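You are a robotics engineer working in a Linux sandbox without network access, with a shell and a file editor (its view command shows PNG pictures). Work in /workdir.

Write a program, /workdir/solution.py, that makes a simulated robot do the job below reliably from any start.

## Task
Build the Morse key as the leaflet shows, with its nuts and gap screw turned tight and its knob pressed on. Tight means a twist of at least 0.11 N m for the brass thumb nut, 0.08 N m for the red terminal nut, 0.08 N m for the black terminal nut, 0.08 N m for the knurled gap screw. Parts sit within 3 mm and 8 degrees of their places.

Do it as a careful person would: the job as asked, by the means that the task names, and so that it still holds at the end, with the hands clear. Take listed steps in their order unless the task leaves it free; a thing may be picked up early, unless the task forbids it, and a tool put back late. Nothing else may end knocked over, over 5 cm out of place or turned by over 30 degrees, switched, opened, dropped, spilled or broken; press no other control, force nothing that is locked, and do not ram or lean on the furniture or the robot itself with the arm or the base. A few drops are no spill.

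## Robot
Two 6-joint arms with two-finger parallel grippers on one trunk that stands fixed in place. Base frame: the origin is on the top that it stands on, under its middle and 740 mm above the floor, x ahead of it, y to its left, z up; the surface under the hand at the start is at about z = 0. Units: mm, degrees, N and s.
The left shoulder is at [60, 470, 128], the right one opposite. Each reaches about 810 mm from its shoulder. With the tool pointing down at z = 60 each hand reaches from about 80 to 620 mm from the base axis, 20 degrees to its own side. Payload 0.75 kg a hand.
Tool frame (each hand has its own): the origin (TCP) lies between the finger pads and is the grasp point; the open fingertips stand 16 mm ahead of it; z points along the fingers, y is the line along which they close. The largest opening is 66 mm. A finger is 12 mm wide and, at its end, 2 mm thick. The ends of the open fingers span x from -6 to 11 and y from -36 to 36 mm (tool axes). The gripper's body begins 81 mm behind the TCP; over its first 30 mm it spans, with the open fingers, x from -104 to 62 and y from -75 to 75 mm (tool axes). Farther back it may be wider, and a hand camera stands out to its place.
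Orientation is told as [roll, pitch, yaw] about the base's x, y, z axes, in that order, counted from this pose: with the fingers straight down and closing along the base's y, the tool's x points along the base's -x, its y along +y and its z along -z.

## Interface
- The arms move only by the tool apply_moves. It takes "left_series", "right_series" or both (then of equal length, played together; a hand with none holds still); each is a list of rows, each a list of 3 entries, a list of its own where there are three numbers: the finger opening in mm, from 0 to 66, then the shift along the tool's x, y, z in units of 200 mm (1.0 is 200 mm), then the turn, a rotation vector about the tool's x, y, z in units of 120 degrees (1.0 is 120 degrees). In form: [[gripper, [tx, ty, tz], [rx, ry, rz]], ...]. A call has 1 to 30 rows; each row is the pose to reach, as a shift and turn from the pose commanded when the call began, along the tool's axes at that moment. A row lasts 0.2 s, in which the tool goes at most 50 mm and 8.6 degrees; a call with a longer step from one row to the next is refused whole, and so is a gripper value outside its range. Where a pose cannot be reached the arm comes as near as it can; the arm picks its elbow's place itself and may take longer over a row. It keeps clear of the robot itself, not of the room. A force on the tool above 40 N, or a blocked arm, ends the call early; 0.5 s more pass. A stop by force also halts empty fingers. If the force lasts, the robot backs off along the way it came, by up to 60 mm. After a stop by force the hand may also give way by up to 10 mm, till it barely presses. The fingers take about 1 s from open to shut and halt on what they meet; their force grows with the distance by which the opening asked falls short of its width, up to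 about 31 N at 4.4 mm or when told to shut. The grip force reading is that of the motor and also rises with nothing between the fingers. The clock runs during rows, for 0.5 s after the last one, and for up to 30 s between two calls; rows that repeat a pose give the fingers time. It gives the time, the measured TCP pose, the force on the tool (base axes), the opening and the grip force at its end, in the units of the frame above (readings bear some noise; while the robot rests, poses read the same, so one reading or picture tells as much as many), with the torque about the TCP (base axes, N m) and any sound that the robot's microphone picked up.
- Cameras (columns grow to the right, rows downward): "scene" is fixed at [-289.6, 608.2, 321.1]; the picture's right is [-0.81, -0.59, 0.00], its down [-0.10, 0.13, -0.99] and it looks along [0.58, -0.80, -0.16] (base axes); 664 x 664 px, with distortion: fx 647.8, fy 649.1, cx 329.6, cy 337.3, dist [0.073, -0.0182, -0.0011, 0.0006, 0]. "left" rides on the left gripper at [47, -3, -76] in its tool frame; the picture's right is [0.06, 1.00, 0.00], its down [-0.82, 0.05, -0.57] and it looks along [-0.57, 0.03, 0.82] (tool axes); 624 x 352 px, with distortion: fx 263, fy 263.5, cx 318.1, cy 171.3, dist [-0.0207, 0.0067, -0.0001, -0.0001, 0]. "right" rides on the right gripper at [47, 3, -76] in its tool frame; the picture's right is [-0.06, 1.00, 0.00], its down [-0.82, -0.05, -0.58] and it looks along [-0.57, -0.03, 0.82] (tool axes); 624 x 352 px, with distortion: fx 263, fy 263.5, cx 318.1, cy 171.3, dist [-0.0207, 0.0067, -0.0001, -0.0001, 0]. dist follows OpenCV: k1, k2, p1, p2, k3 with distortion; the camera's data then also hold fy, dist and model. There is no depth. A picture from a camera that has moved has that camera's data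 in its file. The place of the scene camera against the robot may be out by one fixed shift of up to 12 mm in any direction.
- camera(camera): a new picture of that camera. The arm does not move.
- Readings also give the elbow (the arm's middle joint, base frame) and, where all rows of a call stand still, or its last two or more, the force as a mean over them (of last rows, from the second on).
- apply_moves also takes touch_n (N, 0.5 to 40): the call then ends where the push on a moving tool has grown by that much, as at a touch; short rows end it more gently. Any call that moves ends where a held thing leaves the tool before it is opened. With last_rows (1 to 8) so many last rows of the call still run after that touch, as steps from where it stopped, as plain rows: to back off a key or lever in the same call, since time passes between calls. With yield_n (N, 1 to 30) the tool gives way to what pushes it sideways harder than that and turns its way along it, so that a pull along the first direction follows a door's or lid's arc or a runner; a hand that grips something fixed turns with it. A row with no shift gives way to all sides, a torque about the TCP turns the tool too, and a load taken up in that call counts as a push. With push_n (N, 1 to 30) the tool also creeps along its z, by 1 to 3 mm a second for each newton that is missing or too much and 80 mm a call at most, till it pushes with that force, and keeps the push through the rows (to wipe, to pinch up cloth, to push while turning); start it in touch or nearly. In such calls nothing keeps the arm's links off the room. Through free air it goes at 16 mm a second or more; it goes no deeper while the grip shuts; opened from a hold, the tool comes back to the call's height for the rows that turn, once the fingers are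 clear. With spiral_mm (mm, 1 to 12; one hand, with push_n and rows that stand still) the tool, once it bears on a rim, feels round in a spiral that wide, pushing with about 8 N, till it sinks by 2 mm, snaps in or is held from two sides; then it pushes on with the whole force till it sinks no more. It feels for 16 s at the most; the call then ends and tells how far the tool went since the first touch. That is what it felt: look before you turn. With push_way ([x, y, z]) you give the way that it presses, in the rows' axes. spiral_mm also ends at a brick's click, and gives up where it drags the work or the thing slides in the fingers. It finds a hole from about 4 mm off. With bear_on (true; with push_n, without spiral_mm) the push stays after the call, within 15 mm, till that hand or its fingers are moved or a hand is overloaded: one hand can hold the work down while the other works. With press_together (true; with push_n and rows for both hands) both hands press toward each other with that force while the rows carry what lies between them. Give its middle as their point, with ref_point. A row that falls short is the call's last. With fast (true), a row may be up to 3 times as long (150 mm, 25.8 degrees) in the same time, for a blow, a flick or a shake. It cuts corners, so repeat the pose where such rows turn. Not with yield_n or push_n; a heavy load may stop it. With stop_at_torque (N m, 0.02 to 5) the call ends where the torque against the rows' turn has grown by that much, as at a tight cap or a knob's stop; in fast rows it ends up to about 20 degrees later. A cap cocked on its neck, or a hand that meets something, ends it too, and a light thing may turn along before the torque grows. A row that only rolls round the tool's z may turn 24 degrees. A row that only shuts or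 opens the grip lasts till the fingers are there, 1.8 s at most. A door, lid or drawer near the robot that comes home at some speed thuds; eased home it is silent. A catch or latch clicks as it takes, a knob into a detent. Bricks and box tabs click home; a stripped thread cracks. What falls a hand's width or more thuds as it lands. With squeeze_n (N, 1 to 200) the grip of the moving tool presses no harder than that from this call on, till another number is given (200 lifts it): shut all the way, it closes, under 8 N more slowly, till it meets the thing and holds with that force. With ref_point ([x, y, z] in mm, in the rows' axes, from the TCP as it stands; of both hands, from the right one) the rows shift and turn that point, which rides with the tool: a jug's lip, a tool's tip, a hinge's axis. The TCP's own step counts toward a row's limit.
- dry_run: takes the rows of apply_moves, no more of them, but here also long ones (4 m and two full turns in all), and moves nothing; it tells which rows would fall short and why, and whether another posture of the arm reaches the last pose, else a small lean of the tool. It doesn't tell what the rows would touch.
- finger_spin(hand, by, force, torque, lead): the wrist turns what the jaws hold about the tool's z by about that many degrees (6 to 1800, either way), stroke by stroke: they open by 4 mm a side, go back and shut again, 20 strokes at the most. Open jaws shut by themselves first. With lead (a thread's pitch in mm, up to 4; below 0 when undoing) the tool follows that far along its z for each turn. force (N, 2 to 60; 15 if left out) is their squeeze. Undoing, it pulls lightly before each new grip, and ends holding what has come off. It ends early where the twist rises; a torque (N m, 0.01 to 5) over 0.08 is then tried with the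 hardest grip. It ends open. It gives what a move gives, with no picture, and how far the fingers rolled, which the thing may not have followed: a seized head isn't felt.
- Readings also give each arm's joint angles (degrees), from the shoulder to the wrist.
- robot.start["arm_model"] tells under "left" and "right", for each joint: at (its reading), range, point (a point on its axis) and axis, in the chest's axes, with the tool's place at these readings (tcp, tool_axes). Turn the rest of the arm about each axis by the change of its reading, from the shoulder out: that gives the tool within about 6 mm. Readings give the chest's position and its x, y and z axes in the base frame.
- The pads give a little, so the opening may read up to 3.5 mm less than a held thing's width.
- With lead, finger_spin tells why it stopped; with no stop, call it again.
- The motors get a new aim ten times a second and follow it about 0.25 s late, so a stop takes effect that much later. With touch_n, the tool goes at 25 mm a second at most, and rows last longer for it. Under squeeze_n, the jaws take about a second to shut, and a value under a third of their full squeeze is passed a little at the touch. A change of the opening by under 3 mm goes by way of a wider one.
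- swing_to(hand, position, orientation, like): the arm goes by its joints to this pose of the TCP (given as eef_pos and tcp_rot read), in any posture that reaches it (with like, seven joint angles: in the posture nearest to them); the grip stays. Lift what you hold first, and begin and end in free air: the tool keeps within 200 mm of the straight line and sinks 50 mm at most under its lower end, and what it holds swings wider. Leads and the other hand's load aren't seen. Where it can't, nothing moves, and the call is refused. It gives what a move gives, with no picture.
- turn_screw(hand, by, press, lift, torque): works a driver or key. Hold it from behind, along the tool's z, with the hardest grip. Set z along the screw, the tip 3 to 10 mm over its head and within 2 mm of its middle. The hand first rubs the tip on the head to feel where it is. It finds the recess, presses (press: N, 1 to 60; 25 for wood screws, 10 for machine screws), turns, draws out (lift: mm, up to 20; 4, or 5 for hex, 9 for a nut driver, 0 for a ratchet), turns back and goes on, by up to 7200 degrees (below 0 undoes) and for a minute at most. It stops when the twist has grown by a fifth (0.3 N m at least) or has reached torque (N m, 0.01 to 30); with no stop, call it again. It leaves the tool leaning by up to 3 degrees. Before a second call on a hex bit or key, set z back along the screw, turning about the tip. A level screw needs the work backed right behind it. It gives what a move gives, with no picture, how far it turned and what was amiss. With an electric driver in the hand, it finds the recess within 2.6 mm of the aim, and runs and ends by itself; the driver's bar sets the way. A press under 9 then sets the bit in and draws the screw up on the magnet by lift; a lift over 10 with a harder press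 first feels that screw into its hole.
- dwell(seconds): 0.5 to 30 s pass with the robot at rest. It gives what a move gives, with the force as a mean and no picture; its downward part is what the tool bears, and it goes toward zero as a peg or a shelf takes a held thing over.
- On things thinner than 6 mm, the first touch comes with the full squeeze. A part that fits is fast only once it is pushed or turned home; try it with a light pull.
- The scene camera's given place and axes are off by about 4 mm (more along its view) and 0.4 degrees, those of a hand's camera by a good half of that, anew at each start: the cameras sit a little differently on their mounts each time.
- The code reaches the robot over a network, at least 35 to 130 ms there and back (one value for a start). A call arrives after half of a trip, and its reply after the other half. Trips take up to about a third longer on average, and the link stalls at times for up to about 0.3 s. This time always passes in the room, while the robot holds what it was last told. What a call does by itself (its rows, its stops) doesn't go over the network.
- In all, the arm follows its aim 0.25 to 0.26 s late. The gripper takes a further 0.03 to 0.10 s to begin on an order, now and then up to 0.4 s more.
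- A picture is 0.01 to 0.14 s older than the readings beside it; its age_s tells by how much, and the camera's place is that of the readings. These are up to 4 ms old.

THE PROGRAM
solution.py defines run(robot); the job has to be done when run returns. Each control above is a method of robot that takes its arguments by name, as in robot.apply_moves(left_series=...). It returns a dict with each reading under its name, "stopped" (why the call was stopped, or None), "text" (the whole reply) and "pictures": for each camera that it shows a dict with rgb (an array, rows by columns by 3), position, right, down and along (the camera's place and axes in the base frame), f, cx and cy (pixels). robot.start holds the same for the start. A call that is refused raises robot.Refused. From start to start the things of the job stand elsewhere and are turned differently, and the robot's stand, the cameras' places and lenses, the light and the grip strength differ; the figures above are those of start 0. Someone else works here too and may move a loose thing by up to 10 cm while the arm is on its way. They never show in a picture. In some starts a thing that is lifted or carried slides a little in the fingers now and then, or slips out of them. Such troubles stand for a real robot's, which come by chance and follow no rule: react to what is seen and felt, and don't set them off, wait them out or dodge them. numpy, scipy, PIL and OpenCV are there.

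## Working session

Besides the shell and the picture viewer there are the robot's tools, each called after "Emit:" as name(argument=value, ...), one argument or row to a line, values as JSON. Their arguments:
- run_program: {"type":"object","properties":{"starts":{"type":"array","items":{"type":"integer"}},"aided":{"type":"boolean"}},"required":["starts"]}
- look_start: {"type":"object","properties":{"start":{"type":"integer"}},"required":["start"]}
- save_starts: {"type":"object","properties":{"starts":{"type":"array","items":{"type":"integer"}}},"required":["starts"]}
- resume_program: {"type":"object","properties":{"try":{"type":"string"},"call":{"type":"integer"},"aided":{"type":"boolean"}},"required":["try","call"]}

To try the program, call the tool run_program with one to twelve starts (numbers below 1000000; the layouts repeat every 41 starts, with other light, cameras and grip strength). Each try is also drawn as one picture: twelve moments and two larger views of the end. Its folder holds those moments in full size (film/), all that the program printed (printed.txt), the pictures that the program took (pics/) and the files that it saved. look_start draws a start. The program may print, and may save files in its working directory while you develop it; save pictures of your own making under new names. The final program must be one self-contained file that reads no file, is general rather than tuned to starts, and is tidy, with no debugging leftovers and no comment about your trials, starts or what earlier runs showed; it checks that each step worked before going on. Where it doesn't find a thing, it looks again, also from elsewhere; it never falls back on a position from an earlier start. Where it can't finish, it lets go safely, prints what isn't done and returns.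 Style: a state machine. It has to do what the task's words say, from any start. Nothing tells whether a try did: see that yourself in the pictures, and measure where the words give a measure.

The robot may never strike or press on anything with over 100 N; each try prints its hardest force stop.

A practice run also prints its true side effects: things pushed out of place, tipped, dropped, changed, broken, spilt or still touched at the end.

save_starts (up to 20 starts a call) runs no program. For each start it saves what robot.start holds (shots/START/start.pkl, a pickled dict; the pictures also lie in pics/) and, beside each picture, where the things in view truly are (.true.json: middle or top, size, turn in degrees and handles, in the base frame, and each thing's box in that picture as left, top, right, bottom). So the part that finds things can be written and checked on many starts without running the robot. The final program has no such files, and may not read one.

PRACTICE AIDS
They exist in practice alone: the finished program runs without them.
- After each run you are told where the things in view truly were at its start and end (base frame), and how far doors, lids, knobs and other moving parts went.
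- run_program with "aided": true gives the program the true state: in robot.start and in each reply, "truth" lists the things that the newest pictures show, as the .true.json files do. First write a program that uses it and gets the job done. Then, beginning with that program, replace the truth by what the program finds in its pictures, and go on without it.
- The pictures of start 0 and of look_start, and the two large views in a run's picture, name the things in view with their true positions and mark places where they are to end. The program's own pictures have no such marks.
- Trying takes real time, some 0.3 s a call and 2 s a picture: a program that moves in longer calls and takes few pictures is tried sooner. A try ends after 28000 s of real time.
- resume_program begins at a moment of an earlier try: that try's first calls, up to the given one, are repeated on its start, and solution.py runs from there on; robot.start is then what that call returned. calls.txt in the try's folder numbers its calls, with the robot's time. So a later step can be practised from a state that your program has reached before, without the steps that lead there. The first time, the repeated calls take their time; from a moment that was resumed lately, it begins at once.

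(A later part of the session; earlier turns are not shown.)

```bash
cd /workdir; cat src/00_head.py src/10_geom.py src/20_shapes.py src/25_models.py src/27_kinds.py src/28_palette.py
```

```text
"""Build the Morse key of the leaflet with two soft arms and their hand cameras."""

from dataclasses import dataclass, replace
from enum import Enum, auto
from functools import cached_property, lru_cache

import cv2
import numpy as np
from scipy.optimize import lsq_linear
from scipy.spatial import ConvexHull
from scipy.spatial.transform import Rotation


# ------------------------------------------------------------------ geometry

DOWN = np.diag([-1.0, 1.0, -1.0])
UP = np.array([0.0, 0.0, 1.0])


def turn(vector):
    """The rotation matrix of a rotation vector in degrees."""
    return cv2.Rodrigues(np.radians(np.array(vector, float)))[0]


def turn_vector(matrix):
    return Rotation.from_matrix(matrix[:3, :3]).as_rotvec(degrees=True)


def pose(place=(0, 0, 0), axes=None):
    frame = np.eye(4)
    frame[:3, 3] = place
    if axes is not None:
        frame[:3, :3] = axes
    return frame


def level_pose(place, yaw=0.0):
    return pose(place, turn([0, 0, yaw]))


def hand_axes(yaw, pitch=0.0):
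    """Tool axes with the fingers down; a negative pitch points them away from the camera's side."""
    return turn([0, 0, yaw]) @ turn([0, pitch, 0]) @ DOWN


def inv(frame):
    return pose(-frame[:3, :3].T @ frame[:3, 3], frame[:3, :3].T)


def carry(frame, points):
    return np.asarray(points, float) @ frame[:3, :3].T + frame[:3, 3]


def unit(vector):
    vector = np.asarray(vector, float)
    return vector / np.maximum(np.linalg.norm(vector, axis=-1, keepdims=True), 1e-9)


def norm(vector):
    return float(np.linalg.norm(vector))


def wrap(angle, period=360.0):
    return (angle + period / 2) % period - period / 2


def heading(vector):
    return float(np.degrees(np.arctan2(vector[1], vector[0])))


def angle_between(a, b):
    return float(np.degrees(np.arccos(np.clip(unit(a) @ unit(b), -1, 1))))


def swing(a, b):
    """The smallest rotation that takes direction a to direction b."""
    axis = np.cross(a, b)
    if norm(axis) < 1e-9:
        axis = np.cross(a, [0.6, 0.8, 0.0])
    return turn(unit(axis) * angle_between(a, b))


def offset(a, b):
    """The shift (mm) and turn (degrees) from pose a to pose b, in the axes both are given in."""
    return np.concatenate([b[:3, 3] - a[:3, 3], turn_vector(b[:3, :3] @ a[:3, :3].T)])


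def nudged(frame, change):
    return pose(frame[:3, 3] + change[:3], turn(change[3:]) @ frame[:3, :3])


def shifted(frame, shift):
    return pose(frame[:3, 3] + shift, frame[:3, :3])


def between(a, b, share):
    return nudged(a, offset(a, b) * share)


def spread_of(sigmas, axes=np.eye(3)):
    """The covariance of a pose whose three shifts and three turns are uncertain along the given axes."""
    return turned_spread(np.diag(np.square(np.array(sigmas, float))), axes)


def turned_spread(spread, axes):
    both = np.kron(np.eye(2), axes[:3, :3])
    return both @ spread @ both.T


# ------------------------------------------------------------------ shapes

GREEN, TABLE, BLACK, BRASS, RED, STEEL, BLUE, WOOD, FINGER, HOLE, MIRROR = range(11)


class Solid:
    """A convex piece: its face planes, and its edges with the two faces that meet at each."""

    def __init__(self, points, stuff, creases=True):
        self.points = np.asarray(points, float)
        self.stuff = stuff
        hull = ConvexHull(self.points)
        normals = hull.equations[:, :3]
        ends, sides = [], []
        for face, neighbours in enumerate(hull.neighbors):
            for corner, other in enumerate(neighbours):
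                if other > face and normals[face] @ normals[other] < 0.9999:
                    ends.append(np.delete(hull.simplices[face], corner))
                    sides.append((normals[face], normals[other]))
        self.ends, self.sides = np.array(ends), np.array(sides)
        self.sharp = creases & (np.sum(self.sides[:, 0] * self.sides[:, 1], axis=1) < 0.3)
        self.planes = hull.equations[np.unique(hull.equations.round(4), axis=0, return_index=True)[1]]


class Shape:
    """Convex pieces that move as one."""

    def __init__(self, *solids):
        self.solids = solids
        firsts = np.cumsum([0] + [len(s.points) for s in solids])
        self.points = np.vstack([s.points for s in solids])
        self.ends = np.vstack([s.ends + first for s, first in zip(solids, firsts)])
        self.sides = np.vstack([s.sides for s in solids])
        self.sharp = np.concatenate([s.sharp for s in solids])
        self.owner = np.concatenate([np.full(len(s.ends), i) for i, s in enumerate(solids)])
        self.planes = np.vstack([s.planes for s in solids])
        self.counts = np.array([len(s.planes) for s in solids])
        self.stuff = np.array([s.stuff for s in solids])
        self.middles = np.array([s.points.mean(axis=0) for s in solids])


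def block(xs, ys, zs, stuff, corner=0.0, bevel=0.0, creases=True):
    """A box; its upright corners may be rounded and its level edges too."""
    angles = np.radians([0, 30, 60, 90] if corner else [0])
    levels = [(zs[0], 0), (zs[1], 0)]
    if bevel:
        arc = [(bevel * (1 - np.sin(a)), bevel * (1 - np.cos(a))) for a in np.radians([0, 45, 90])]
        levels = [(zs[0] + rise, inset) for rise, inset in arc] + [(zs[1] - rise, inset) for rise, inset in arc]
    points = [(x - sx * (corner - (corner - inset) * np.cos(a)), y - sy * (corner - (corner - inset) * np.sin(a)), z)
              for sx, x in zip((-1, 1), xs) for sy, y in zip((-1, 1), ys) for a in angles for z, inset in levels]
    return Solid(points, stuff, creases)


def turned(profile, stuff, at=(0, 0), sides=24, axes=np.eye(3), creases=True):
    """A convex body of revolution from (radius, height) pairs."""
    angles = np.arange(sides) * 2 * np.pi / sides
    points = np.array([(r * np.cos(a), r * np.sin(a), z) for r, z in profile for a in angles])
    return Solid(points @ axes.T + [at[0], at[1], at[2] if len(at) > 2 else 0], stuff, creases)


def rod(radius, low, high, stuff, at=(0, 0), **more):
    return turned([(radius, low), (radius, high)], stuff, at, **more)


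def post(radius, low, high, stuff, at):
    """A pin with a chamfered end."""
    return turned([(radius, low), (radius, high - 1.2), (radius - 1.2, high)], stuff, at, 12, creases=False)


def mark(radius, height, stuff=HOLE, at=(0, 0)):
    """A round patch in a level face, such as the mouth of a hole."""
    return rod(radius, height - 0.03, height + 0.03, stuff, at, sides=24, creases=False)


def finger_pair(gap):
    """Both fingers in the tool's frame: the two wedges that end in the tips, and all that they hide."""
    def level(xs, ys, z, side):
        return [(x, side * (y + gap / 2), z) for x in xs for y in ys]

    wedges, roots = [], []
    for side in (-1, 1):
        knee = level((-16.4, 17.9), (3.9, 15.0), -26, side)
        wedges.append(Solid(level((-1.5, 8.3), (-0.2, 1.75), 15.6, side) + knee, FINGER, False))
        roots.append(Solid(knee + level((-20.8, 20.7), (4.5, 19), -38, side), FINGER, False))
        roots.append(Solid(level((-19.8, 19.7), (4.5, 18), -35, side) + level((-22.8, 25.2), (5, 21), -43, side)
                           + level((-26.8, 27.2), (6, 22), -62, side), FINGER, False))
    return Shape(*wedges), Shape(*roots)


def base_shape():
    """The key's base; x runs from the terminals to the contact ring, z up from the board."""
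    solids = [block((-100, 100), (-46, 46), (2.9, 22), BLACK, 3.7, 3.5),
              rod(10.5, 22, 23.7, RED, (-84, -32), creases=False),
              rod(4.8, 22, 28.7, BRASS, (-52, 0), sides=16),
              post(3.0, 22, 30.7, BRASS, (24, 0)),
              turned([(9.75, 22), (9.75, 25.9), (8.75, 26.9)], BRASS, (56, 0), creases=False)]
    for side in (-1, 1):
        solids += [block((-28, -4), sorted((9 * side, 36.9 * side)), (22, 47.4), BRASS),
                   post(2.35, 47.4, 67, BRASS, (-16, 28 * side)),
                   rod(6.95, 23.7, 27.5, BRASS, (-84, 32 * side), sides=6, axes=turn([0, 0, 30])),
                   post(2.5, 27.5, 39.8, BRASS, (-84, 32 * side))]
    return Shape(*solids)


BOARD_TOP, BOARD_RIM = 9.0, 4.0
TRUNK = Shape(rod(52, 0, 55, BLACK), rod(38, 0, 100, BLACK), rod(28, 0, 500, BLACK))
BASE = base_shape()
PLATE = BASE.solids[0]
SPRING = Shape(rod(6.25, 0, 13.6, BLUE, creases=False))
STUD = Shape(rod(6.5, 0, 11, MIRROR, creases=False), rod(2.5, 11, 13, STEEL, sides=12, creases=False),
             mark(6.5, 11, STEEL), mark(6.5, 0, STEEL))
LEVER = Shape(block((-73, 72.7), (-6.1, 6.1), (0, 10), BRASS, 3.5),
              block((-31.6, -20.4), (-8.2, 8.2), (0, 10.02), BRASS, creases=False),
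              rod(2.5, -17.4, 17.4, STEEL, (-26, 0, 9), sides=12, axes=turn([90, 0, 0]), creases=False),
              block((-28.3, -23.7), (-8.2, 8.2), (10, 10.1), STEEL, creases=False),
              post(3.0, 10, 26.2, STEEL, (61, 0)), mark(2.8, 10, at=(-62, 0)))
BRIDGE = Shape(block((-38, 38), (-12, 12), (0, 6.5), BRASS, 5), mark(2.9, 6.5, at=(28, 0)), mark(2.9, 6.5, at=(-28, 0)))
THUMB_NUT = Shape(rod(7.1, 0, 3.5, MIRROR, creases=False), rod(9.3, 3.5, 13.5, MIRROR, creases=False),
                  mark(9.3, 13.5, BRASS), mark(3.2, 13.55), mark(9.3, 3.5, BRASS), mark(7.1, 0, BRASS), mark(3.2, -0.05))
GAP_SCREW = Shape(rod(2.5, 0, 18, MIRROR, sides=12, creases=False), rod(4, 18, 21, MIRROR, sides=12, creases=False),
                  rod(8.7, 21, 31.8, MIRROR, creases=False), mark(8.7, 31.8, STEEL), mark(8.7, 21, STEEL))
DISC = Shape(rod(22, 0, 3.8, BLACK, sides=36, creases=False))
KNOB = Shape(rod(8.8, 0, 15.3, BLACK, creases=False),
             turned([(13.5, 15.3), (14.5, 20.8), (14.5, 21.9), (12, 25.5), (3, 28)], BLACK, creases=False))
KNOB_HEIGHT = KNOB.points[:, 2].max()
BLACK_NUT, RED_NUT = (Shape(turned([(8.95, 0), (8.95, 12.4), (7.4, 16.8)], stuff, creases=False), mark(3.0, 0))
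                      for stuff in (BLACK, RED))


@dataclass(frozen=True, eq=False)
class Kind:
    """What is known of a sort of part. Its frame has z up from its underside, and x along it if it is long."""

    name: str
    shape: Shape
    stuff: int
    size: tuple             # length and width of the patch that it shows from above
    level: float            # height of that patch over its underside
    middle: float = 0.0     # height of the middle of its widest piece
    tips: float = 0.0       # height of the fingertips when it is held upright
    width: float = 0.0      # the opening that holds it
    tilts: tuple = (0,)     # the tilts at which it can rest
    steady: float = 0.0     # a tilt from which it falls back upright
    stand: float = 0.0      # height of the supports on which it is laid out
    period: int = 15        # the turn after which it looks the same

    @property
    def round(self):
        return self.size[0] == self.size[1]

    @cached_property
    def lying(self):
        """Its shape when it lies: steel then shows by its edges alone, and polished brass in its own colour."""
        steel = self.stuff == STEEL
        return Shape(*(Solid(solid.points, MIRROR if steel else self.stuff if solid.stuff == MIRROR else solid.stuff, steel)
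                       for solid in self.shape.solids if solid.stuff == HOLE or np.ptp(solid.points[:, 2]) > 1))

    def shape_at(self, at):
        return self.lying if abs(at[2, 2]) < 0.6 else self.shape


spring = Kind("coil spring", SPRING, BLUE, (12, 12), 9, 6.8, 4.5, 12.1, (0, 90), 16)
stud = Kind("contact stud", STUD, STEEL, (13, 13), 11, 6.0, 5.8, 12.2, (0, 90, 180), 20)
lever = Kind("lever", LEVER, BRASS, (146, 13), 7, 5.0, 0.5, 11.6, stand=10, period=360)
bridge = Kind("bridge", BRIDGE, BRASS, (76, 24), 4, 3.3, 0.5, 23.3, stand=9, period=180)
thumb_nut = Kind("brass thumb nut", THUMB_NUT, BRASS, (19, 19), 12, 8.5, 4.5, 17.8, (0, 90, 180), 18)
gap_screw = Kind("gap screw", GAP_SCREW, STEEL, (17, 17), 30, 26.3, 22.5, 16.5, (0, 73, 90, 180))
disc = Kind("finger disc", DISC, BLACK, (44, 44), 2, 1.9, -1.5, 43.2, stand=10)
knob = Kind("knob", KNOB, BLACK, (28, 28), 19, 20.0, 14.0, 27.5, (0, 74, 175), 10)
black_nut = Kind("black terminal nut", BLACK_NUT, BLACK, (18, 18), 11, 7.5, 4.5, 16.8, (0, 90, 180), 20)
red_nut = Kind("red terminal nut", RED_NUT, RED, (18, 18), 11, 7.5, 4.5, 16.8, (0, 90, 180), 20)
plate = Kind("base", BASE, BLACK, (200, 92), 22, period=360)


@dataclass(frozen=True, eq=False)
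class Step:
    """One part of the leaflet. Places and heights are in the frame of the key's base."""

    kind: Kind
    seat: tuple             # where its underside ends
    entry: float            # the height at which it meets its pin, ring or slot
    slides_to: float        # the height to which it slides before it is turned or pressed
    yaw: float = 0.0
    spin_tips: float = 0.0  # for a threaded part, the height of the fingertips while they turn it
    on_lever: bool = False
    gives: float = 0.0      # how far the seat gives way under a part that misses its hole


STEPS = (Step(spring, (24, 0, 22), 30.7, 22),
         Step(stud, (56, 0, 22.5), 26.9, 22.5),
         Step(lever, (10, 0, 36), 42, 36),
         Step(bridge, (-16, 0, 47.4), 67, 47.4, yaw=90),
         Step(thumb_nut, (-16, -28, 54), 67, 59, spin_tips=60),
         Step(thumb_nut, (-16, 28, 54), 67, 59, spin_tips=60),
         Step(gap_screw, (-52, 0, 28.5), 45.7, 34.4, spin_tips=54.5, on_lever=True, gives=4.5),
         Step(disc, (71, 0, 45.7), 62, 45.7, on_lever=True),
         Step(knob, (71, 0, 49.5), 62, 51, on_lever=True),
         Step(black_nut, (-84, 32, 27.5), 39.8, 32.3, spin_tips=32),
         Step(red_nut, (-84, -32, 27.5), 39.8, 32.3, spin_tips=32))

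# The colours of each stuff, once the board is balanced to BOARD_COLOUR: share, middle tone and spread of the tone.
BOARD_COLOUR = np.array([84.0, 110.0, 90.0])
PALETTE = [
    (GREEN, 0.8, (5.65, -0.084, 0.023), (0.22, 0.009, 0.006)),
    (GREEN, 0.2, (5.15, -0.080, 0.025), (0.25, 0.012, 0.008)),
    (TABLE, 0.7, (6.22, 0.018, 0.049), (0.20, 0.005, 0.006)),
    (TABLE, 0.3, (5.75, 0.020, 0.057), (0.25, 0.006, 0.008)),
    (BLACK, 0.25, (4.45, -0.045, 0.028), (0.28, 0.034, 0.016)),
    (BLACK, 0.45, (4.88, 0.010, 0.020), (0.20, 0.010, 0.010)),
    (BLACK, 0.3, (5.25, 0.005, 0.007), (0.30, 0.006, 0.006)),
    (BRASS, 0.6, (5.35, 0.076, 0.259), (0.60, 0.041, 0.042)),
    (BRASS, 0.1, (6.45, 0.040, 0.200), (0.12, 0.035, 0.045)),
    (BRASS, 0.3, (5.70, 0.107, 0.266), (0.30, 0.012, 0.018)),
    (RED, 0.65, (5.42, 0.379, 0.226), (0.35, 0.045, 0.028)),
    (RED, 0.35, (5.85, 0.214, 0.122), (0.30, 0.050, 0.030)),
    (STEEL, 0.7, (5.85, 0.004, 0.019), (0.27, 0.006, 0.008)),
    (STEEL, 0.3, (6.44, 0.001, 0.005), (0.20, 0.005, 0.009)),
    (BLUE, 0.5, (4.79, -0.074, -0.067), (0.35, 0.024, 0.036)),
    (BLUE, 0.5, (5.32, -0.059, -0.070), (0.28, 0.016, 0.022)),
    (WOOD, 1.0, (5.70, 0.072, 0.150), (0.35, 0.014, 0.018)),
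    (FINGER, 1.0, (4.72, 0.002, 0.031), (0.30, 0.014, 0.013)),
    (HOLE, 1.0, (4.5, 0.02, 0.1), (0.6, 0.1, 0.15)),
]
```

```bash
cd /workdir; cat src/30_sight.py src/35_fit.py
```

```text
# ------------------------------------------------------------------ seeing

class Picture:
    """One picture of a hand camera. Points are in the camera's frame: right, down, along."""

    def __init__(self, shot, balance=(1.0, 1.0, 1.0)):
        self.rgb = cv2.GaussianBlur(shot["rgb"].astype(np.float32), (0, 0), 0.6) * np.float32(balance)
        self.focus = np.array([shot["f"], shot.get("fy", shot["f"])])
        self.centre = np.array([shot["cx"], shot["cy"]])
        self.dist = np.array(shot.get("dist", np.zeros(5)), float)
        self.size = np.array(self.rgb.shape[1::-1])

    @cached_property
    def shows(self):
        """For each pixel and stuff, from 0 to 1: the chance that it shows that stuff."""
        like = np.exp(likeness(self.rgb))
        like[..., BLACK] += like[..., FINGER]
        like[..., FINGER] = like[..., BLACK]
        return np.float16(like / (like[..., :FINGER].sum(axis=2, keepdims=True) + 0.3))

    @cached_property
    def contrast(self):
        """For each pixel: how much brighter, redder and yellower it is than the colours around it."""
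        around = cv2.medianBlur(np.uint8(self.rgb.clip(0, 255)), 41).astype(np.float32)
        return np.float16(tone(self.rgb) - tone(around))

    @cached_property
    def odd(self):
        """For each pixel, from 0 to 1: how much a dull colour differs from the colours around it."""
        differs = np.linalg.norm(np.float32(self.contrast[..., 1:]), axis=2)
        return np.clip(differs / 0.018 - 0.3, 0, 1) * (1 - self.shows[..., [BRASS, RED, WOOD, GREEN]].sum(axis=2))

    @cached_property
    def glare(self):
        """For each pixel, from 0 to 1: how much it outshines the colours around it, as polished metal can."""
        return np.clip(self.contrast[..., 0] / 0.1 - 0.6, 0, 1) * (self.rgb.min(axis=2) > 150)

    @cached_property
    def bluish(self):
        """For each pixel, from 0 to 1: how surely it lies on a bluish thing, or within a ring of it."""
        bluer = np.clip(-self.contrast[..., 2] / 0.03 - 0.4, 0, 1) * np.clip(0.8 - tone(self.rgb)[..., 2] / 0.025, 0, 1)
        return cv2.morphologyEx(bluer, cv2.MORPH_CLOSE, cv2.getStructuringElement(cv2.MORPH_ELLIPSE, (11, 11)))

    def distort(self, flat):
        k1, k2, p1, p2, k3 = self.dist
        x, y = flat[..., 0], flat[..., 1]
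        rr = np.minimum(x * x + y * y, 4.0)
        gain = 1 + rr * (k1 + rr * (k2 + rr * k3))
        return np.stack([x * gain + 2 * p1 * x * y + p2 * (rr + 2 * x * x),
                         y * gain + 2 * p2 * x * y + p1 * (rr + 2 * y * y)], axis=-1)

    def pixels(self, points):
        points = np.asarray(points, float)
        return self.distort(points[..., :2] / np.maximum(points[..., 2:], 1.0)) * self.focus + self.centre

    def rays(self, pixels):
        goal = (np.asarray(pixels, float) - self.centre) / self.focus
        flat = goal.copy()
        for _ in range(3):
            flat += goal - self.distort(flat)
        return np.concatenate([flat, np.ones_like(flat[..., :1])], axis=-1)

    def holds(self, pixels, margin=3):
        return np.all((pixels >= margin) & (pixels <= self.size - 1 - margin), axis=-1)

    def silhouette(self, bodies, grow=0, without=None):
        """The pixels that these (shape, pose) pairs cover."""
        mask = np.zeros(self.rgb.shape[:2], np.uint8)
        for shape, at in bodies:
            for solid in shape.solids:
                points = carry(at, solid.points)
                if solid is not without and points[:, 2].max() > 20:
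                    cv2.fillConvexPoly(mask, cv2.convexHull(np.int32(16 * self.pixels(points).clip(-4000, 4000))), 1, shift=4)
        return cv2.dilate(mask, np.ones((2 * grow + 1, 2 * grow + 1))) > 0

    def sample(self, pixels):
        """Colours at a table of pixel positions."""
        return cv2.remap(self.rgb, pixels.astype(np.float32), None, cv2.INTER_LINEAR, borderMode=cv2.BORDER_REPLICATE)


def tone(rgb):
    """Log brightness, red over green and yellow over blue."""
    total = rgb.sum(axis=-1) + 20.0
    red, green, blue = rgb[..., 0], rgb[..., 1], rgb[..., 2]
    return np.stack([np.log(total), (red - green) / total, ((red + green) / 2 - blue) / total], axis=-1)


def likeness(rgb):
    """For each colour, the log likelihood that it shows each stuff (last axis)."""
    tones = tone(rgb)
    result = np.full(rgb.shape[:-1] + (MIRROR + 1,), 0.02, np.float32)
    for stuff, share, middle, spread in PALETTE:
        distance = np.square((tones - np.float32(middle)) / np.float32(spread)).sum(axis=-1)
        result[..., stuff] += share / np.prod(spread) / 15.7 * (1 + distance / 8) ** -5.5
    return np.log(result)


def cast(rays, bodies):
    """For rays from the camera: the depth and number of the first piece that each meets among (shape, pose) pairs."""
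    normals = np.vstack([s.planes[:, :3] @ at[:3, :3].T for s, at in bodies])
    offsets = np.concatenate([s.planes[:, 3] - s.planes[:, :3] @ at[:3, :3].T @ at[:3, 3] for s, at in bodies])
    counts = np.concatenate([s.counts for s, _ in bodies])
    firsts = np.cumsum(counts) - counts
    slope = rays.astype(np.float32) @ normals.T.astype(np.float32)
    slope[slope == 0] = 1e-9
    depth = -offsets.astype(np.float32) / slope
    enter = np.maximum.reduceat(np.where(slope < 0, depth, 0), firsts, axis=1)
    leave = np.minimum.reduceat(np.where(slope > 0, depth, 1e9), firsts, axis=1)
    enter[enter >= leave] = 1e9
    piece = enter.argmin(axis=1)
    return enter[np.arange(len(rays)), piece], piece


class Outline:
    """Points along the visible edges of a shape, with their outward normals and the stuffs on both sides."""

    def __init__(self, picture, shape, at, others, step=3.0):
        corners = carry(at, shape.points)
        spots = picture.pixels(corners)
        first, last = shape.ends.T
        facing = np.einsum("esk,ek->es", shape.sides, inv(at)[:3, 3] - shape.points[first]) > 0
        rim = facing[:, 0] != facing[:, 1]
        edges = np.flatnonzero((rim | (facing[:, 0] & shape.sharp)) & (np.maximum(corners[first, 2], corners[last, 2]) > 30))
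        span = np.minimum(np.linalg.norm(spots[first[edges]] - spots[last[edges]], axis=1), 900)
        counts = np.ceil(span / step).astype(int) * (span > 0.3)
        edge = np.repeat(edges, counts)
        share = (np.arange(len(edge)) - np.repeat(np.cumsum(counts) - counts, counts) + 0.5) / np.repeat(counts, counts)
        weight = np.repeat(span / np.maximum(counts, 1), counts) / step
        way = corners[last[edge]] - corners[first[edge]]
        seen = corners[first[edge]] + share[:, None] * way
        pixels = picture.pixels(seen)
        keep = picture.holds(pixels) & (seen[:, 2] > 30)
        edge, share, weight, way, seen, pixels = (v[keep] for v in (edge, share, weight, way, seen, pixels))
        normal = unit(picture.pixels(seen + 0.1 * unit(way)) - pixels)[:, ::-1] * [1, -1]
        inward = picture.pixels(seen + 0.1 * unit(carry(at, shape.middles)[shape.owner[edge]] - seen)) - pixels
        normal *= -np.sign(np.sum(normal * inward, axis=1, keepdims=True))
        bodies = [(shape, at)] + list(others)
        stuffs = np.concatenate([s.stuff for s, _ in bodies])
        depth, piece = cast(picture.rays(np.vstack([pixels - 0.7 * normal, pixels + 2.0 * normal])), bodies)
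        stuff = np.where(depth < 1e8, stuffs[piece], -1).reshape(2, -1)
        depth, piece = depth.reshape(2, -1), piece.reshape(2, -1)
        slack = 1.5 + 0.025 * seen[:, 2]
        keep = (piece[0] == shape.owner[edge]) & (depth[1] > seen[:, 2] - slack)
        keep &= ~rim[edge] | (stuff[0] != stuff[1]) | (depth[1] > seen[:, 2] + 2 * slack)
        self.points = carry(inv(at), seen[keep])
        self.edge, self.share, self.weight = edge[keep], share[keep], weight[keep]
        self.pixels, self.normal = pixels[keep], normal[keep]
        self.inner, self.outer = stuff[0, keep], np.where(stuff[1] == MIRROR, -1, stuff[1])[keep]
        self.faint = (self.inner == self.outer) | np.isin(self.inner, (HOLE, MIRROR)) | ((self.inner == BLACK) & (self.outer == FINGER))

    def __len__(self):
        return len(self.points)

    def search(self, picture, reach):
        """Move along each normal to the edge that fits best; gives its distance (pixels) and how good it is."""
        steps = np.arange(-reach - 3, reach + 4)
        strip = picture.sample(self.pixels[:, None] + steps[None, :, None] * self.normal[:, None])
        rows = np.arange(len(self))
        change = np.linalg.norm(strip[:, 2:] - strip[:, :-2], axis=2)
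        level = np.sqrt(np.linalg.norm(strip[:, 2:] + strip[:, :-2], axis=2) + 30)
        middle, before, after = change[:, 2:-2], change[:, 1:-3], change[:, 3:-1]
        strength = (change / level)[:, 2:-2]
        like = likeness(strip)
        inner = like[rows, :, self.inner]
        rivals = np.where(np.arange(MIRROR + 1) == self.inner[:, None, None], -9, like)[:, :, :FINGER].max(axis=2)
        outer = np.where((self.outer >= 0)[:, None], like[rows, :, self.outer], rivals)
        vote = np.tanh((inner - outer) / 3)
        inside, outside = (vote[:, :-6] + vote[:, 1:-5]) / 2, (vote[:, 5:-1] + vote[:, 6:]) / 2
        match = np.clip((inside - outside) / 1.5, 0.0, 1.0)
        own = np.tanh(np.clip(inner - like.max(axis=2) + 4, 0, 4) / 2)
        own[self.inner == MIRROR] = 0.8
        match = np.where(self.faint[:, None], 0.5 * own[:, 5:-1], match)
        worth = strength ** 2 / (strength ** 2 + 0.5) * match * ((middle >= before) & (middle > after))
        best = np.argmax(worth * np.exp(-0.5 * (steps[3:-3] / (0.7 * reach)) ** 2), axis=1)
        low, top, high = before[rows, best], middle[rows, best], after[rows, best]
        fine = np.clip((high - low) / (2 * np.maximum(2 * top - low - high, 1e-3)), -0.5, 0.5)
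        return steps[3:-3][best] + fine, worth[rows, best]


class Fit:
    """The pose of a shape in a picture, found by drawing its outline to the edges, starting from an uncertain guess."""

    FLOOR = spread_of([0.08, 0.08, 0.25, 0.08, 0.08, 0.05])

    def __init__(self, picture, shape, guess, spread, others=(), used=None):
        self.picture, self.shape, self.others, self.used = picture, shape, others, used
        self.at, self.spread, self.quality, self.length, self.score = guess, spread, 0.0, 0.0, -99.0
        self.information, self.pull = np.zeros((6, 6)), np.zeros(6)
        outline = Outline(picture, shape, guess, others, 4.0)
        if len(outline) < 6:
            return
        slope = self.slopes(outline)
        doubt = 2.5 * np.sqrt(np.percentile(np.sum(slope @ spread * slope, axis=1), 80))
        if doubt > 7:
            self.slide(outline, int(min(doubt, 48)))
        for reach in (12, 8, 5, 3, 3) if doubt > 16 else (7, 5, 3, 3) if doubt > 4 else (4, 3, 3):
            self.refine(guess, spread, reach)

    def slopes(self, outline):
        """How far each point of the outline moves along its normal as the pose changes."""
        points = carry(self.at, outline.points)
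        normal = outline.normal * self.picture.focus
        shift = np.column_stack([normal / points[:, 2:], -np.sum(normal * points[:, :2], axis=1) / points[:, 2] ** 2])
        return np.hstack([shift, np.radians(np.cross(points - self.at[:3, 3], shift))])

    def slide(self, outline, reach):
        """Shift the whole outline across the picture to where its inside has the right colours and its outside has not."""
        keep = ~outline.faint
        if not keep.any():
            return
        steps = np.arange(-reach, reach + 1, 1 + reach // 20)
        shifts = np.stack(np.meshgrid(steps, steps), axis=-1).reshape(-1, 2)
        weight = outline.weight[keep] * np.where(outline.inner[keep] == BLACK, 1, 2)
        score = -0.02 * weight.sum() * np.sum(np.square(shifts / reach), axis=1)
        for side in (-2, 2):
            spots = np.round(outline.pixels[keep] + side * outline.normal[keep]).astype(int) + shifts[:, None]
            spots = np.clip(spots, 0, self.picture.size - 1)
            score -= side * (self.picture.shows[spots[..., 1], spots[..., 0], outline.inner[keep]] @ weight)
        middle = outline.pixels.mean(axis=0)
        rays = unit(self.picture.rays([middle, middle + shifts[score.argmax()]]))
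        moved = pose(axes=swing(*rays)) @ self.at
        slope = self.slopes(outline)
        gain = np.linalg.solve(slope.T @ slope / len(slope) + np.linalg.inv(self.spread), slope.T @ slope / len(slope))
        self.at = nudged(self.at, gain @ offset(self.at, moved))

    def refine(self, guess, spread, reach):
        outline = Outline(self.picture, self.shape, self.at, self.others, 2.5)
        if len(outline) < 6:
            self.quality = 0.0
            return
        distance, worth = outline.search(self.picture, reach)
        share = outline.weight * (1.0 if self.used is None else self.used(outline.points))
        edges = outline.pixels + outline.normal * distance[:, None]
        prior = np.linalg.inv(spread)
        for _ in range(5):
            miss = np.sum((self.picture.pixels(carry(self.at, outline.points)) - edges) * outline.normal, axis=1)
            weight = worth * share / (1 + (3 * miss / reach) ** 2) ** 2
            slope = self.slopes(outline)
            information = slope.T @ (slope * weight[:, None])
            step = -np.linalg.solve(information + prior, slope.T @ (weight * miss) + prior @ offset(guess, self.at))
            self.at = nudged(self.at, step)
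        damping = np.linalg.inv(np.eye(6) + information @ turned_spread(self.FLOOR, swing(UP, unit(self.at[:3, 3]))))
        self.information = damping @ information
        self.pull = damping @ (-slope.T @ (weight * miss) - information @ step)
        self.spread = np.linalg.inv(self.information + prior)
        self.outline, self.length = outline, 2.5 * share.sum()
        self.quality = weight.sum() / max(share.sum(), 1e-6)
        self.score = np.where(outline.faint, 2 * (weight - 0.06 * share), weight - 0.3 * share).sum()


class View:
    """A picture with the true pose of its camera and the pieces of the robot that stand in it. Poses are in the robot's frame."""

    def __init__(self, picture, camera, fingers):
        self.picture, self.camera = picture, camera
        self.own = fingers + self.framed([(TRUNK, np.eye(4))])

    def framed(self, bodies):
        return [(shape, inv(self.camera) @ at) for shape, at in bodies]

    def fit(self, shape, guess, spread, others=()):
        back = inv(self.camera)
        fit = Fit(self.picture, shape, back @ guess, turned_spread(spread, back), self.own + self.framed(others))
        fit.place, fit.doubt = self.camera @ fit.at, turned_spread(fit.spread, self.camera)
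        return fit

    def pixels(self, points):
        return self.picture.pixels(carry(inv(self.camera), points))

    def at_height(self, point, height):
        """Where the line of sight to a point has this height."""
        ray = point - self.camera[:3, 3]
        return point + ray * (height - point[2]) / ray[2]

    def sample(self, table, points):
        """The values that a table of the picture's size has where these points are seen; 0 outside."""
        return cv2.remap(np.float32(table), np.float32(self.pixels(points).clip(-9, 9999)), None, cv2.INTER_LINEAR)

    def shade(self, points):
        """The log brightness at a table of points."""
        return np.log(self.picture.sample(self.pixels(points).clip(-9, 9999)).sum(axis=2) + 30)

    def cover(self, bodies, grow=0, without=None):
        return self.picture.silhouette(self.framed(bodies), grow, without)

    @cached_property
    def clear(self):
        """The pixels that the robot leaves free."""
        clear = ~self.picture.silhouette(self.own, 5)
        clear[int(0.85 * len(clear)):] = False
        return clear
```

```bash
cd /workdir; cat src/37_chart.py src/38_rest.py
```

```text
# ------------------------------------------------------------------ the table from above

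CELL = 2.0
TABLE_AREA = (10, -540), (690, 540)


def patch(size, yaw=0.0):
    """A round or oblong patch as a table of cells."""
    span = int(np.hypot(*size) / 2 / CELL) + 1
    along, across = np.abs(np.tensordot(turn([0, 0, -yaw])[:2, :2], np.mgrid[-span:span + 1, -span:span + 1] * CELL, 1))
    outside = np.hypot(along, across) - size[0] / 2 if size[0] == size[1] else np.maximum(along - size[0] / 2, across - size[1] / 2)
    return np.float32(np.clip(0.5 - outside / CELL, 0, 1))


def morphed(table, operation, radius):
    size = 2 * int(radius / CELL) + 1
    return cv2.morphologyEx(np.float32(table), operation, cv2.getStructuringElement(cv2.MORPH_ELLIPSE, (size, size)))


def covers(kind, at, place, margin):
    """Whether a part at this level pose stands on that place, seen from above."""
    return bool(np.all(np.abs(carry(inv(at), place)[:2]) < np.array(kind.size) / 2 + margin))


class Grid:
    """A rectangle of the table in square cells, in which parts are sought."""

    def __init__(self, low, high):
        self.low = np.array(low[:2], float)
        self.count = np.round((np.array(high[:2]) - self.low) / CELL).astype(int)
        self.places = np.float32(np.moveaxis(np.indices(self.count), 0, -1) * CELL + self.low)

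    def cells(self, points):
        cells = np.clip(np.round((np.asarray(points)[..., :2] - self.low) / CELL), 0, self.count - 1).astype(int)
        return cells[..., 0], cells[..., 1]

    def blend(self, views, tables, height):
        """The mean of what the views' tables hold at this height, and where any of them sees."""
        points = np.dstack([self.places, np.full(self.count, height, np.float32)])
        sums = 0
        for view, table in zip(views, tables):
            weight = (300 ** 2 / np.square(points - view.camera[:3, 3]).sum(axis=2)) ** 2
            sums = sums + weight[..., None] * view.sample(np.dstack([table, np.ones_like(view.clear)]) * view.clear[..., None], points)
        return np.float32(sums[..., :-1] / np.maximum(sums[..., -1:], 1e-6)), sums[..., -1] > 0.02

    @staticmethod
    def evidence(view, kind, known):
        """For each pixel: the chance that it shows such a part, and that it shows what such a part may stand on."""
        shows = view.picture.shows
        if kind is plate:
            return np.dstack([shows[..., [BLACK, BRASS, RED]].sum(axis=2), shows[..., GREEN]])
        own = shows[..., kind.stuff]
        if kind.stuff == STEEL:
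            own = np.maximum(own, 0.6 * view.picture.odd)
        if kind.stuff in (BRASS, STEEL):
            own = np.maximum(own, 0.7 * view.picture.glare)
        if kind.stuff == BLUE:
            own = view.picture.bluish
        key = view.cover(known, 1)
        taken = view.cover(known, 2, without=None if kind.stuff == BLACK else PLATE)
        return np.dstack([own * ~taken, np.maximum(shows[..., GREEN] + shows[..., TABLE], key)])

    def find(self, views, kind, known=(), count=10, height=None):
        """The likeliest places of such a part, apart from the known things, as (score, level pose of its patch)."""
        height = height or BOARD_TOP / 2 + kind.stand + kind.level
        shown, seen = self.blend(views, [self.evidence(view, kind, known) for view in views], height)
        layers = np.float32(np.dstack([shown, np.ones(self.count)]) * seen[..., None])
        yaws, scores = np.arange(0, 1 if kind.round else 180, 6), []
        for yaw in yaws:
            patches = [patch(np.add(kind.size, more), yaw) for more in (-2, 4, 12, 32)]
            inner, close, rim, far = (cv2.filter2D(layers, -1, kernel, borderType=cv2.BORDER_CONSTANT) for kernel in patches)
            rim, far = rim - close, far - rim
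            score = inner[..., 0] / np.maximum(inner[..., 2], 0.7 * patches[0].sum()) - 1.5 * rim[..., 0] / (rim[..., 2] + 1)
            scores.append(score * np.clip(2.5 * far[..., 1] / (far[..., 2] + 1) - 0.25, 0, 1))
        scores, yaws = np.max(scores, axis=0), yaws[np.argmax(scores, axis=0)]
        found = []
        while len(found) < count and scores.max() > 0.12:
            cell = np.unravel_index(scores.argmax(), scores.shape)
            found.append((float(scores[cell]), level_pose([*self.places[cell], height], yaws[cell])))
            scores[np.linalg.norm(self.places - self.places[cell], axis=2) < 0.55 * kind.size[0] + 8] = 0
        return found


def share_out(found, needed):
    """Let the surest sightings claim their places; a sighting on a place that another part claims counts less."""
    claims = []
    for score, kind, at in sorted(((score + kind.size[0] / 400, kind, at) for kind in found for score, at in found[kind]), key=lambda s: -s[0]):
        free = not any(covers(other, there, at[:3, 3], 5) for other, there in claims)
        if free and sum(other is kind for other, _ in claims) < needed[kind]:
            claims.append((kind, at))
    return {kind: sorted(((score - 0.5 * any(covers(other, there, at[:3, 3], 5) for other, there in claims if there is not at), at)
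                          for score, at in found[kind]), key=lambda s: -s[0]) for kind in found}


def depth_in(mask):
    return CELL * cv2.distanceTransform(np.uint8(mask), cv2.DIST_L2, 5)


class Chart(Grid):
    """The table as the survey shows it: the board, mounds for the big things around it, and the small clutter."""

    def __init__(self, views):
        super().__init__(*TABLE_AREA)
        shown, seen = self.blend(views, [view.picture.shows[..., [GREEN, TABLE]] for view in views], BOARD_TOP)
        _, labels, sizes, _ = cv2.connectedComponentsWithStats(np.uint8(morphed(shown[..., 0] > 0.5, cv2.MORPH_OPEN, 8)))
        board = np.zeros(self.count, np.uint8)
        if len(sizes) > 1:
            green = np.argwhere(labels == 1 + sizes[1:, cv2.CC_STAT_AREA].argmax())[:, ::-1]
            cv2.fillConvexPoly(board, np.int32(16 * cv2.boxPoints(cv2.minAreaRect(np.float32(green)))), 1, shift=4)
        self.inside = depth_in(board) - depth_in(1 - board) + BOARD_RIM
        self.floor = np.float32(BOARD_TOP * (self.inside > 0))
        self.clutter = np.zeros(self.count, np.float32)
        self.note_clutter(shown, seen)
        big = morphed((self.clutter > 0.5) & (self.inside < -8), cv2.MORPH_OPEN, 20)
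        self.ground = np.maximum(self.floor, np.minimum(1.8 * depth_in(morphed(big, cv2.MORPH_CLOSE, 44)), 160))
        self.reliefs = []
        self.label = self.find_label()

    def find_label(self):
        """Where a long strip lies along the board's rim: its lettering looks much like a small steel part."""
        strips = [cv2.morphologyEx(self.clutter, cv2.MORPH_OPEN, np.uint8(patch((56, 3), yaw) > 0.5)) for yaw in range(0, 180, 5)]
        return morphed((np.max(strips, axis=0) > 0.4) & (np.abs(self.inside - 12) < 12), cv2.MORPH_DILATE, 8) > 0

    def note_clutter(self, shown, seen):
        bare = np.where(self.inside > 0, shown[..., 0], shown[..., 1])
        clutter = morphed(seen & (bare < 0.4) & (np.abs(self.inside) > 6), cv2.MORPH_OPEN, 2)
        self.clutter[seen] = cv2.GaussianBlur(clutter, (0, 0), 1.3)[seen]

    def refresh(self, view, part):
        """Take in what a near view shows around a part."""
        bare = np.maximum(view.picture.shows[..., [GREEN, TABLE]], view.cover([part.body], 4)[..., None])
        shown, seen = self.blend([view], [bare], self.floor[self.cells(part.at[:3, 3])] + 8)
        self.note_clutter(shown, seen & (np.linalg.norm(self.places - part.at[:2, 3], axis=2) < 90))

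    def stamp(self, kind, at):
        """Count the place of a part as clutter, however little it stands out."""
        self.clutter[np.linalg.norm(self.places - at[:2, 3], axis=2) < kind.size[1] / 2 + 2] = 1

    def may_hold(self, place):
        """Whether a part could lie here: within reach, and not amid some big thing."""
        return norm(place[:2]) < 615 and self.ground[self.cells(place)] < 75

    def raise_bodies(self, bodies):
        """Work out how high things stand, with these (shape, pose) pairs among them."""
        relief = self.ground.copy()
        for points in sorted((carry(at, solid.points) for shape, at in bodies for solid in shape.solids), key=lambda p: p[:, 2].max()):
            corners = cv2.convexHull(np.int32(16 * (points[:, :2] - self.low)[:, ::-1] / CELL))
            cv2.fillConvexPoly(relief, corners, float(points[:, 2].max()), shift=4)
        self.reliefs = np.array([morphed(np.maximum(relief, self.ground), cv2.MORPH_DILATE, radius) for radius in (0, 4, 10)])

    def depths(self, points):
        """How deep these points dip into things, and into things made wider by 4 and by 10 mm."""
        rows, columns = self.cells(points)
        return (self.reliefs[:, rows, columns] - points[:, 2]).max(axis=1).clip(0)

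    def crowding(self, points):
        """From 0 to 2: how much these points stand among clutter."""
        cells = self.cells(points)
        low = np.clip((self.floor[cells] + 38 - points[:, 2]) / 10, 0, 1)
        return (self.clutter[cells] * low).max() + (self.clutter[cells] * low).sum() / (low.sum() + 1)


# ------------------------------------------------------------------ loose parts

@dataclass
class Part:
    """A loose part with its pose and the covariance of that."""

    kind: Kind
    at: np.ndarray
    doubt: np.ndarray
    score: float = 0.0      # how much of its outline the last view bore out, against how much it didn't
    quality: float = 0.0    # the share of its outline that the last view bore out

    @property
    def body(self):
        return self.kind.shape_at(self.at), self.at

    @property
    def tilt(self):
        return angle_between(self.at[:3, 2], UP)

    @property
    def middle(self):
        return carry(self.at, [0, 0, self.kind.middle])

    @property
    def bottom(self):
        return carry(self.at, self.kind.shape.points)[:, 2].min()

    @property
    def top(self):
        """The height of its upper side over its middle, roughly."""
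        points = carry(self.at, self.kind.shape.solids[0].points if self.kind.stand else self.kind.shape.points)
        return points[:, 2].max() if self.tilt > 55 or not self.kind.stand else self.middle[2] + self.kind.middle / self.at[2, 2]

    def seen(self, view, known):
        """The part as this view corrects it."""
        fit = view.fit(*self.body, self.doubt + spread_of([0.5, 0.5, 0.4, 0.1, 0.1, 0.1]), known)
        return Part(self.kind, fit.place, fit.doubt, fit.score, fit.quality)

    def grounded(self, floor):
        """The part, given that it rests on this floor."""
        gain = self.doubt[2] / (self.doubt[2, 2] + 1)
        return Part(self.kind, nudged(self.at, gain * (floor - self.bottom)), self.doubt - np.outer(gain, self.doubt[2]), self.score)


def resting(kind, tilt, yaw, floor, view, spot):
    """The pose of a part at rest on that floor, with its top leaning toward that yaw, that the view shows on that spot."""
    at = pose(axes=turn([0, 0, yaw]) @ turn([0, tilt, 0]))
    at[2, 3] = floor - carry(at, kind.shape.points)[:, 2].min()
    middle = carry(at, [0, 0, kind.level if tilt < 45 else kind.middle if tilt < 135 else kind.level / 3])
    return shifted(at, view.at_height(spot, middle[2]) - middle)


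def floor_under(view, kind, spot, chart, key):
    """The height of what a part that is seen on this spot rests on, and the doubt in that."""
    top = key[2, 3] + PLATE.points[:, 2].max()
    if kind.round and covers(plate, key, view.at_height(spot, top + kind.level), -4):
        return top, 2
    inside = chart.inside[chart.cells(spot)]
    if abs(inside) < 7:
        return BOARD_TOP / 2 + 0.8 * kind.stand, 4
    return BOARD_TOP * (inside > 0) + 0.8 * kind.stand, 4 if kind.stand else 1


def guesses(view, kind, sighting, chart, known):
    """For each tilt at which such a part can rest, the pose that best explains a sighting. The key's base is the first known thing."""
    spot = sighting[:3, 3]
    floor, unsure = floor_under(view, kind, spot, chart, known[0][1])
    for tilt in kind.tilts:
        lying = 0 < tilt < 135
        yaws = range(0, 360, 30) if lying else [0] if kind.round else heading(sighting[:3, 0]) + np.arange(0, kind.period, 180)
        shift, turning = (2, 12 if lying else 0.1) if kind.round else (4, 4)
        doubt = spread_of([shift, shift, unsure, 1, 1, turning])
        ways = [Part(kind, resting(kind, tilt, yaw, floor, view, spot), doubt).seen(view, known) for yaw in yaws]
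        yield max(ways, key=lambda part: belief(view, part) if kind.round else part.score)


def sightings_around(view, kind, spot, reach, known, height=None):
    """The likeliest places of such a part within this reach of a spot, as (score, level pose)."""
    side = reach + kind.size[0] / 2 + 20
    found = Grid(spot - side, spot + side).find([view], kind, known, height=height)
    return [(score, at) for score, at in found if norm((at[:3, 3] - spot)[:2]) < reach]


def leanings(view, kind, sighting, chart, known):
    """Poses in which a flat part may have come down: on the floor, propped on something, or on top of the key."""
    key = known[0][1]
    if kind.round:
        turns = [(0, 0, 0)] + [(0, tilt, yaw) for tilt in (35, 65) for yaw in range(0, 360, 45)]
    else:
        turns = [(roll, pitch, end) for end in range(0, kind.period, 180)
                 for roll, pitch in ((0, 0), (40, 0), (-40, 0), (85, 0), (-85, 0), (0, 15), (0, -15))]
    for height in (14, 35, 55):
        spot = view.at_height(sighting[:3, 3], height)
        if height > 14 and not covers(plate, key, spot, 25):
            continue
        seed = next((at for _, at in sightings_around(view, kind, spot, 45, known, height)), pose(spot, sighting[:3, :3]))
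        for axes in seed[:3, :3] @ Rotation.from_euler("xyz", turns, degrees=True).as_matrix():
            at = pose(seed[:3, 3] - kind.middle * axes[:, 2], axes)
            part = Part(kind, at, spread_of([5, 5, 7, 12, 12, 0.1 if kind.round else 6])).seen(view, known)
            floor = chart.floor[chart.cells(part.middle)]
            if height == 14:
                part = part.grounded(floor).seen(view, known)
            if abs(part.bottom - floor) < 5 or (covers(plate, key, part.middle, 0) and part.bottom > floor):
                yield part


def roughness(view, middle):
    """How much a small level patch about this point differs from a smooth shading."""
    places = np.mgrid[-4:4:21j, -4:4:21j].reshape(2, -1).T
    places = places[np.linalg.norm(places, axis=1) < 4]
    shade = view.shade(middle + np.pad(places, ((0, 0), (0, 1)))[None])[0]
    smooth = np.column_stack([np.ones(len(places)), places, places ** 2, places.prod(axis=1)])
    return np.percentile(np.abs(shade - smooth @ np.linalg.lstsq(smooth, shade, rcond=None)[0]), 96)


def flank(view, part):
    """For the side of a lying steel part: how much of it shows foreign colours, and how streaked it is along its axis."""
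    axis, radius = part.at[:3, 2], part.kind.size[0] / 2
    across = unit(np.cross(axis, view.camera[:3, 3] - part.middle))
    angles, lengths = np.meshgrid(np.radians(np.linspace(-45, 45, 15)), np.linspace(-3.5, 3, 9))
    side = part.middle + np.dstack([radius * np.sin(angles), radius * np.cos(angles), lengths]) @ [across, np.cross(across, axis), axis]
    foreign = view.sample(view.picture.shows[..., [GREEN, BLACK, BRASS, RED, WOOD, BLUE]].sum(axis=2), side)
    shade = view.shade(side)
    return foreign.mean(), shade.mean(axis=0).std() - shade.std(axis=0).mean()


def missing_holes(view, part):
    """At how many of the part's holes the view shows plain metal."""
    holes = [carry(part.at, solid.points.mean(axis=0)) for solid in part.kind.shape.solids if solid.stuff == HOLE]
    metal = view.picture.shows[..., part.kind.stuff]
    return sum(view.sample(metal, [[hole]]).item() > 0.5 and roughness(view, hole) < 0.06 for hole in holes)


def belief(view, part):
    """How well a view bears out the way in which a part rests. Most stand upright; a stud is smooth only underneath."""
    against = 2 * (part.tilt > 45)
    if part.kind.stuff == STEEL and 45 < part.tilt < 135:
        foreign, streaks = flank(view, part)
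        against += 30 * max(foreign - 0.6, 0) + np.clip(200 * (0.05 - streaks), 0, 14) * (part.kind is stud)
    if part.kind.stand:
        against += 30 * missing_holes(view, part) + 0.2 * abs(part.score) * (part.tilt > 7)
    if part.kind is stud:
        rough = roughness(view, part.middle + 5.5 * UP) - 0.07 * (130 / norm(part.middle - view.camera[:3, 3])) ** 2
        against += np.clip(300 * (rough if part.tilt > 135 else -rough), 0, 12)
    return part.score - against


def identify(view, kind, sighting, chart, known):
    """The way of resting that best explains a sighting as a part of this kind, and the belief in it."""
    ways = list(guesses(view, kind, sighting, chart, known))
    if kind.stand and (ways[0].quality < 0.45 or missing_holes(view, ways[0])):
        ways = [part for part in ways + list(leanings(view, kind, sighting, chart, known)) if part.quality > 0.33] or ways
    lettering = kind.stuff == STEEL and chart.label[chart.cells(sighting[:3, 3])]
    return max(((part, belief(view, part) - lettering * (9 if part.tilt > 45 else 2)) for part in ways), key=lambda guess: guess[1])


def reconsidered(views, part, chart, known, margin):
    """The part as it is, or in another way of resting if near views bear that out better by this margin."""
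    def weighed(guess):
        total = 0.0
        for view in views:
            guess = guess.seen(view, known)
            total += belief(view, guess)
        return guess, total

    kind, near = part.kind, views[-1]
    if not kind.stand:
        top = carry(part.at, [0, 0, kind.level if part.tilt < 45 else kind.middle])
        rivals = [guess for guess in guesses(near, kind, pose(top), chart, known) if angle_between(guess.at[:3, 2], part.at[:3, 2]) > 45]
    elif part.quality < 0.3 or missing_holes(near, part):
        rivals = [identify(near, kind, at, chart, known)[0] for _, at in sightings_around(near, kind, part.middle, 45, known)[:2]]
        rivals = [guess for guess in rivals if norm(guess.middle - part.middle) > 5 or abs(guess.tilt - part.tilt) > 12]
        margin *= 3
    else:
        return part
    return max([(part, max(weighed(part)[1] + margin, len(views)))] + list(map(weighed, rivals)), key=lambda guess: guess[1])[0]


def clamped(part, hand):
    """A part in the frame of the hand that has shut on it: the fingers centre it and line it up with their pads."""
    at = inv(hand) @ part.at
    middle = carry(at, [0, 0, part.kind.middle]) * [1, 0, 1]
    along = 2 if part.kind.round else 0
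    axes = swing(at[:3, along], at[:3, along] * [1, 0, 1]) @ at[:3, :3]
    doubt = turned_spread(part.doubt, inv(hand)) * np.outer(*[[1, 0, 1, 0, 0, 0]] * 2)
    return Part(part.kind, pose(middle - part.kind.middle * axes[:, 2], axes), doubt + spread_of([0.3, 0.2, 0.3, 0.5, 1.5, 0.3]))
```

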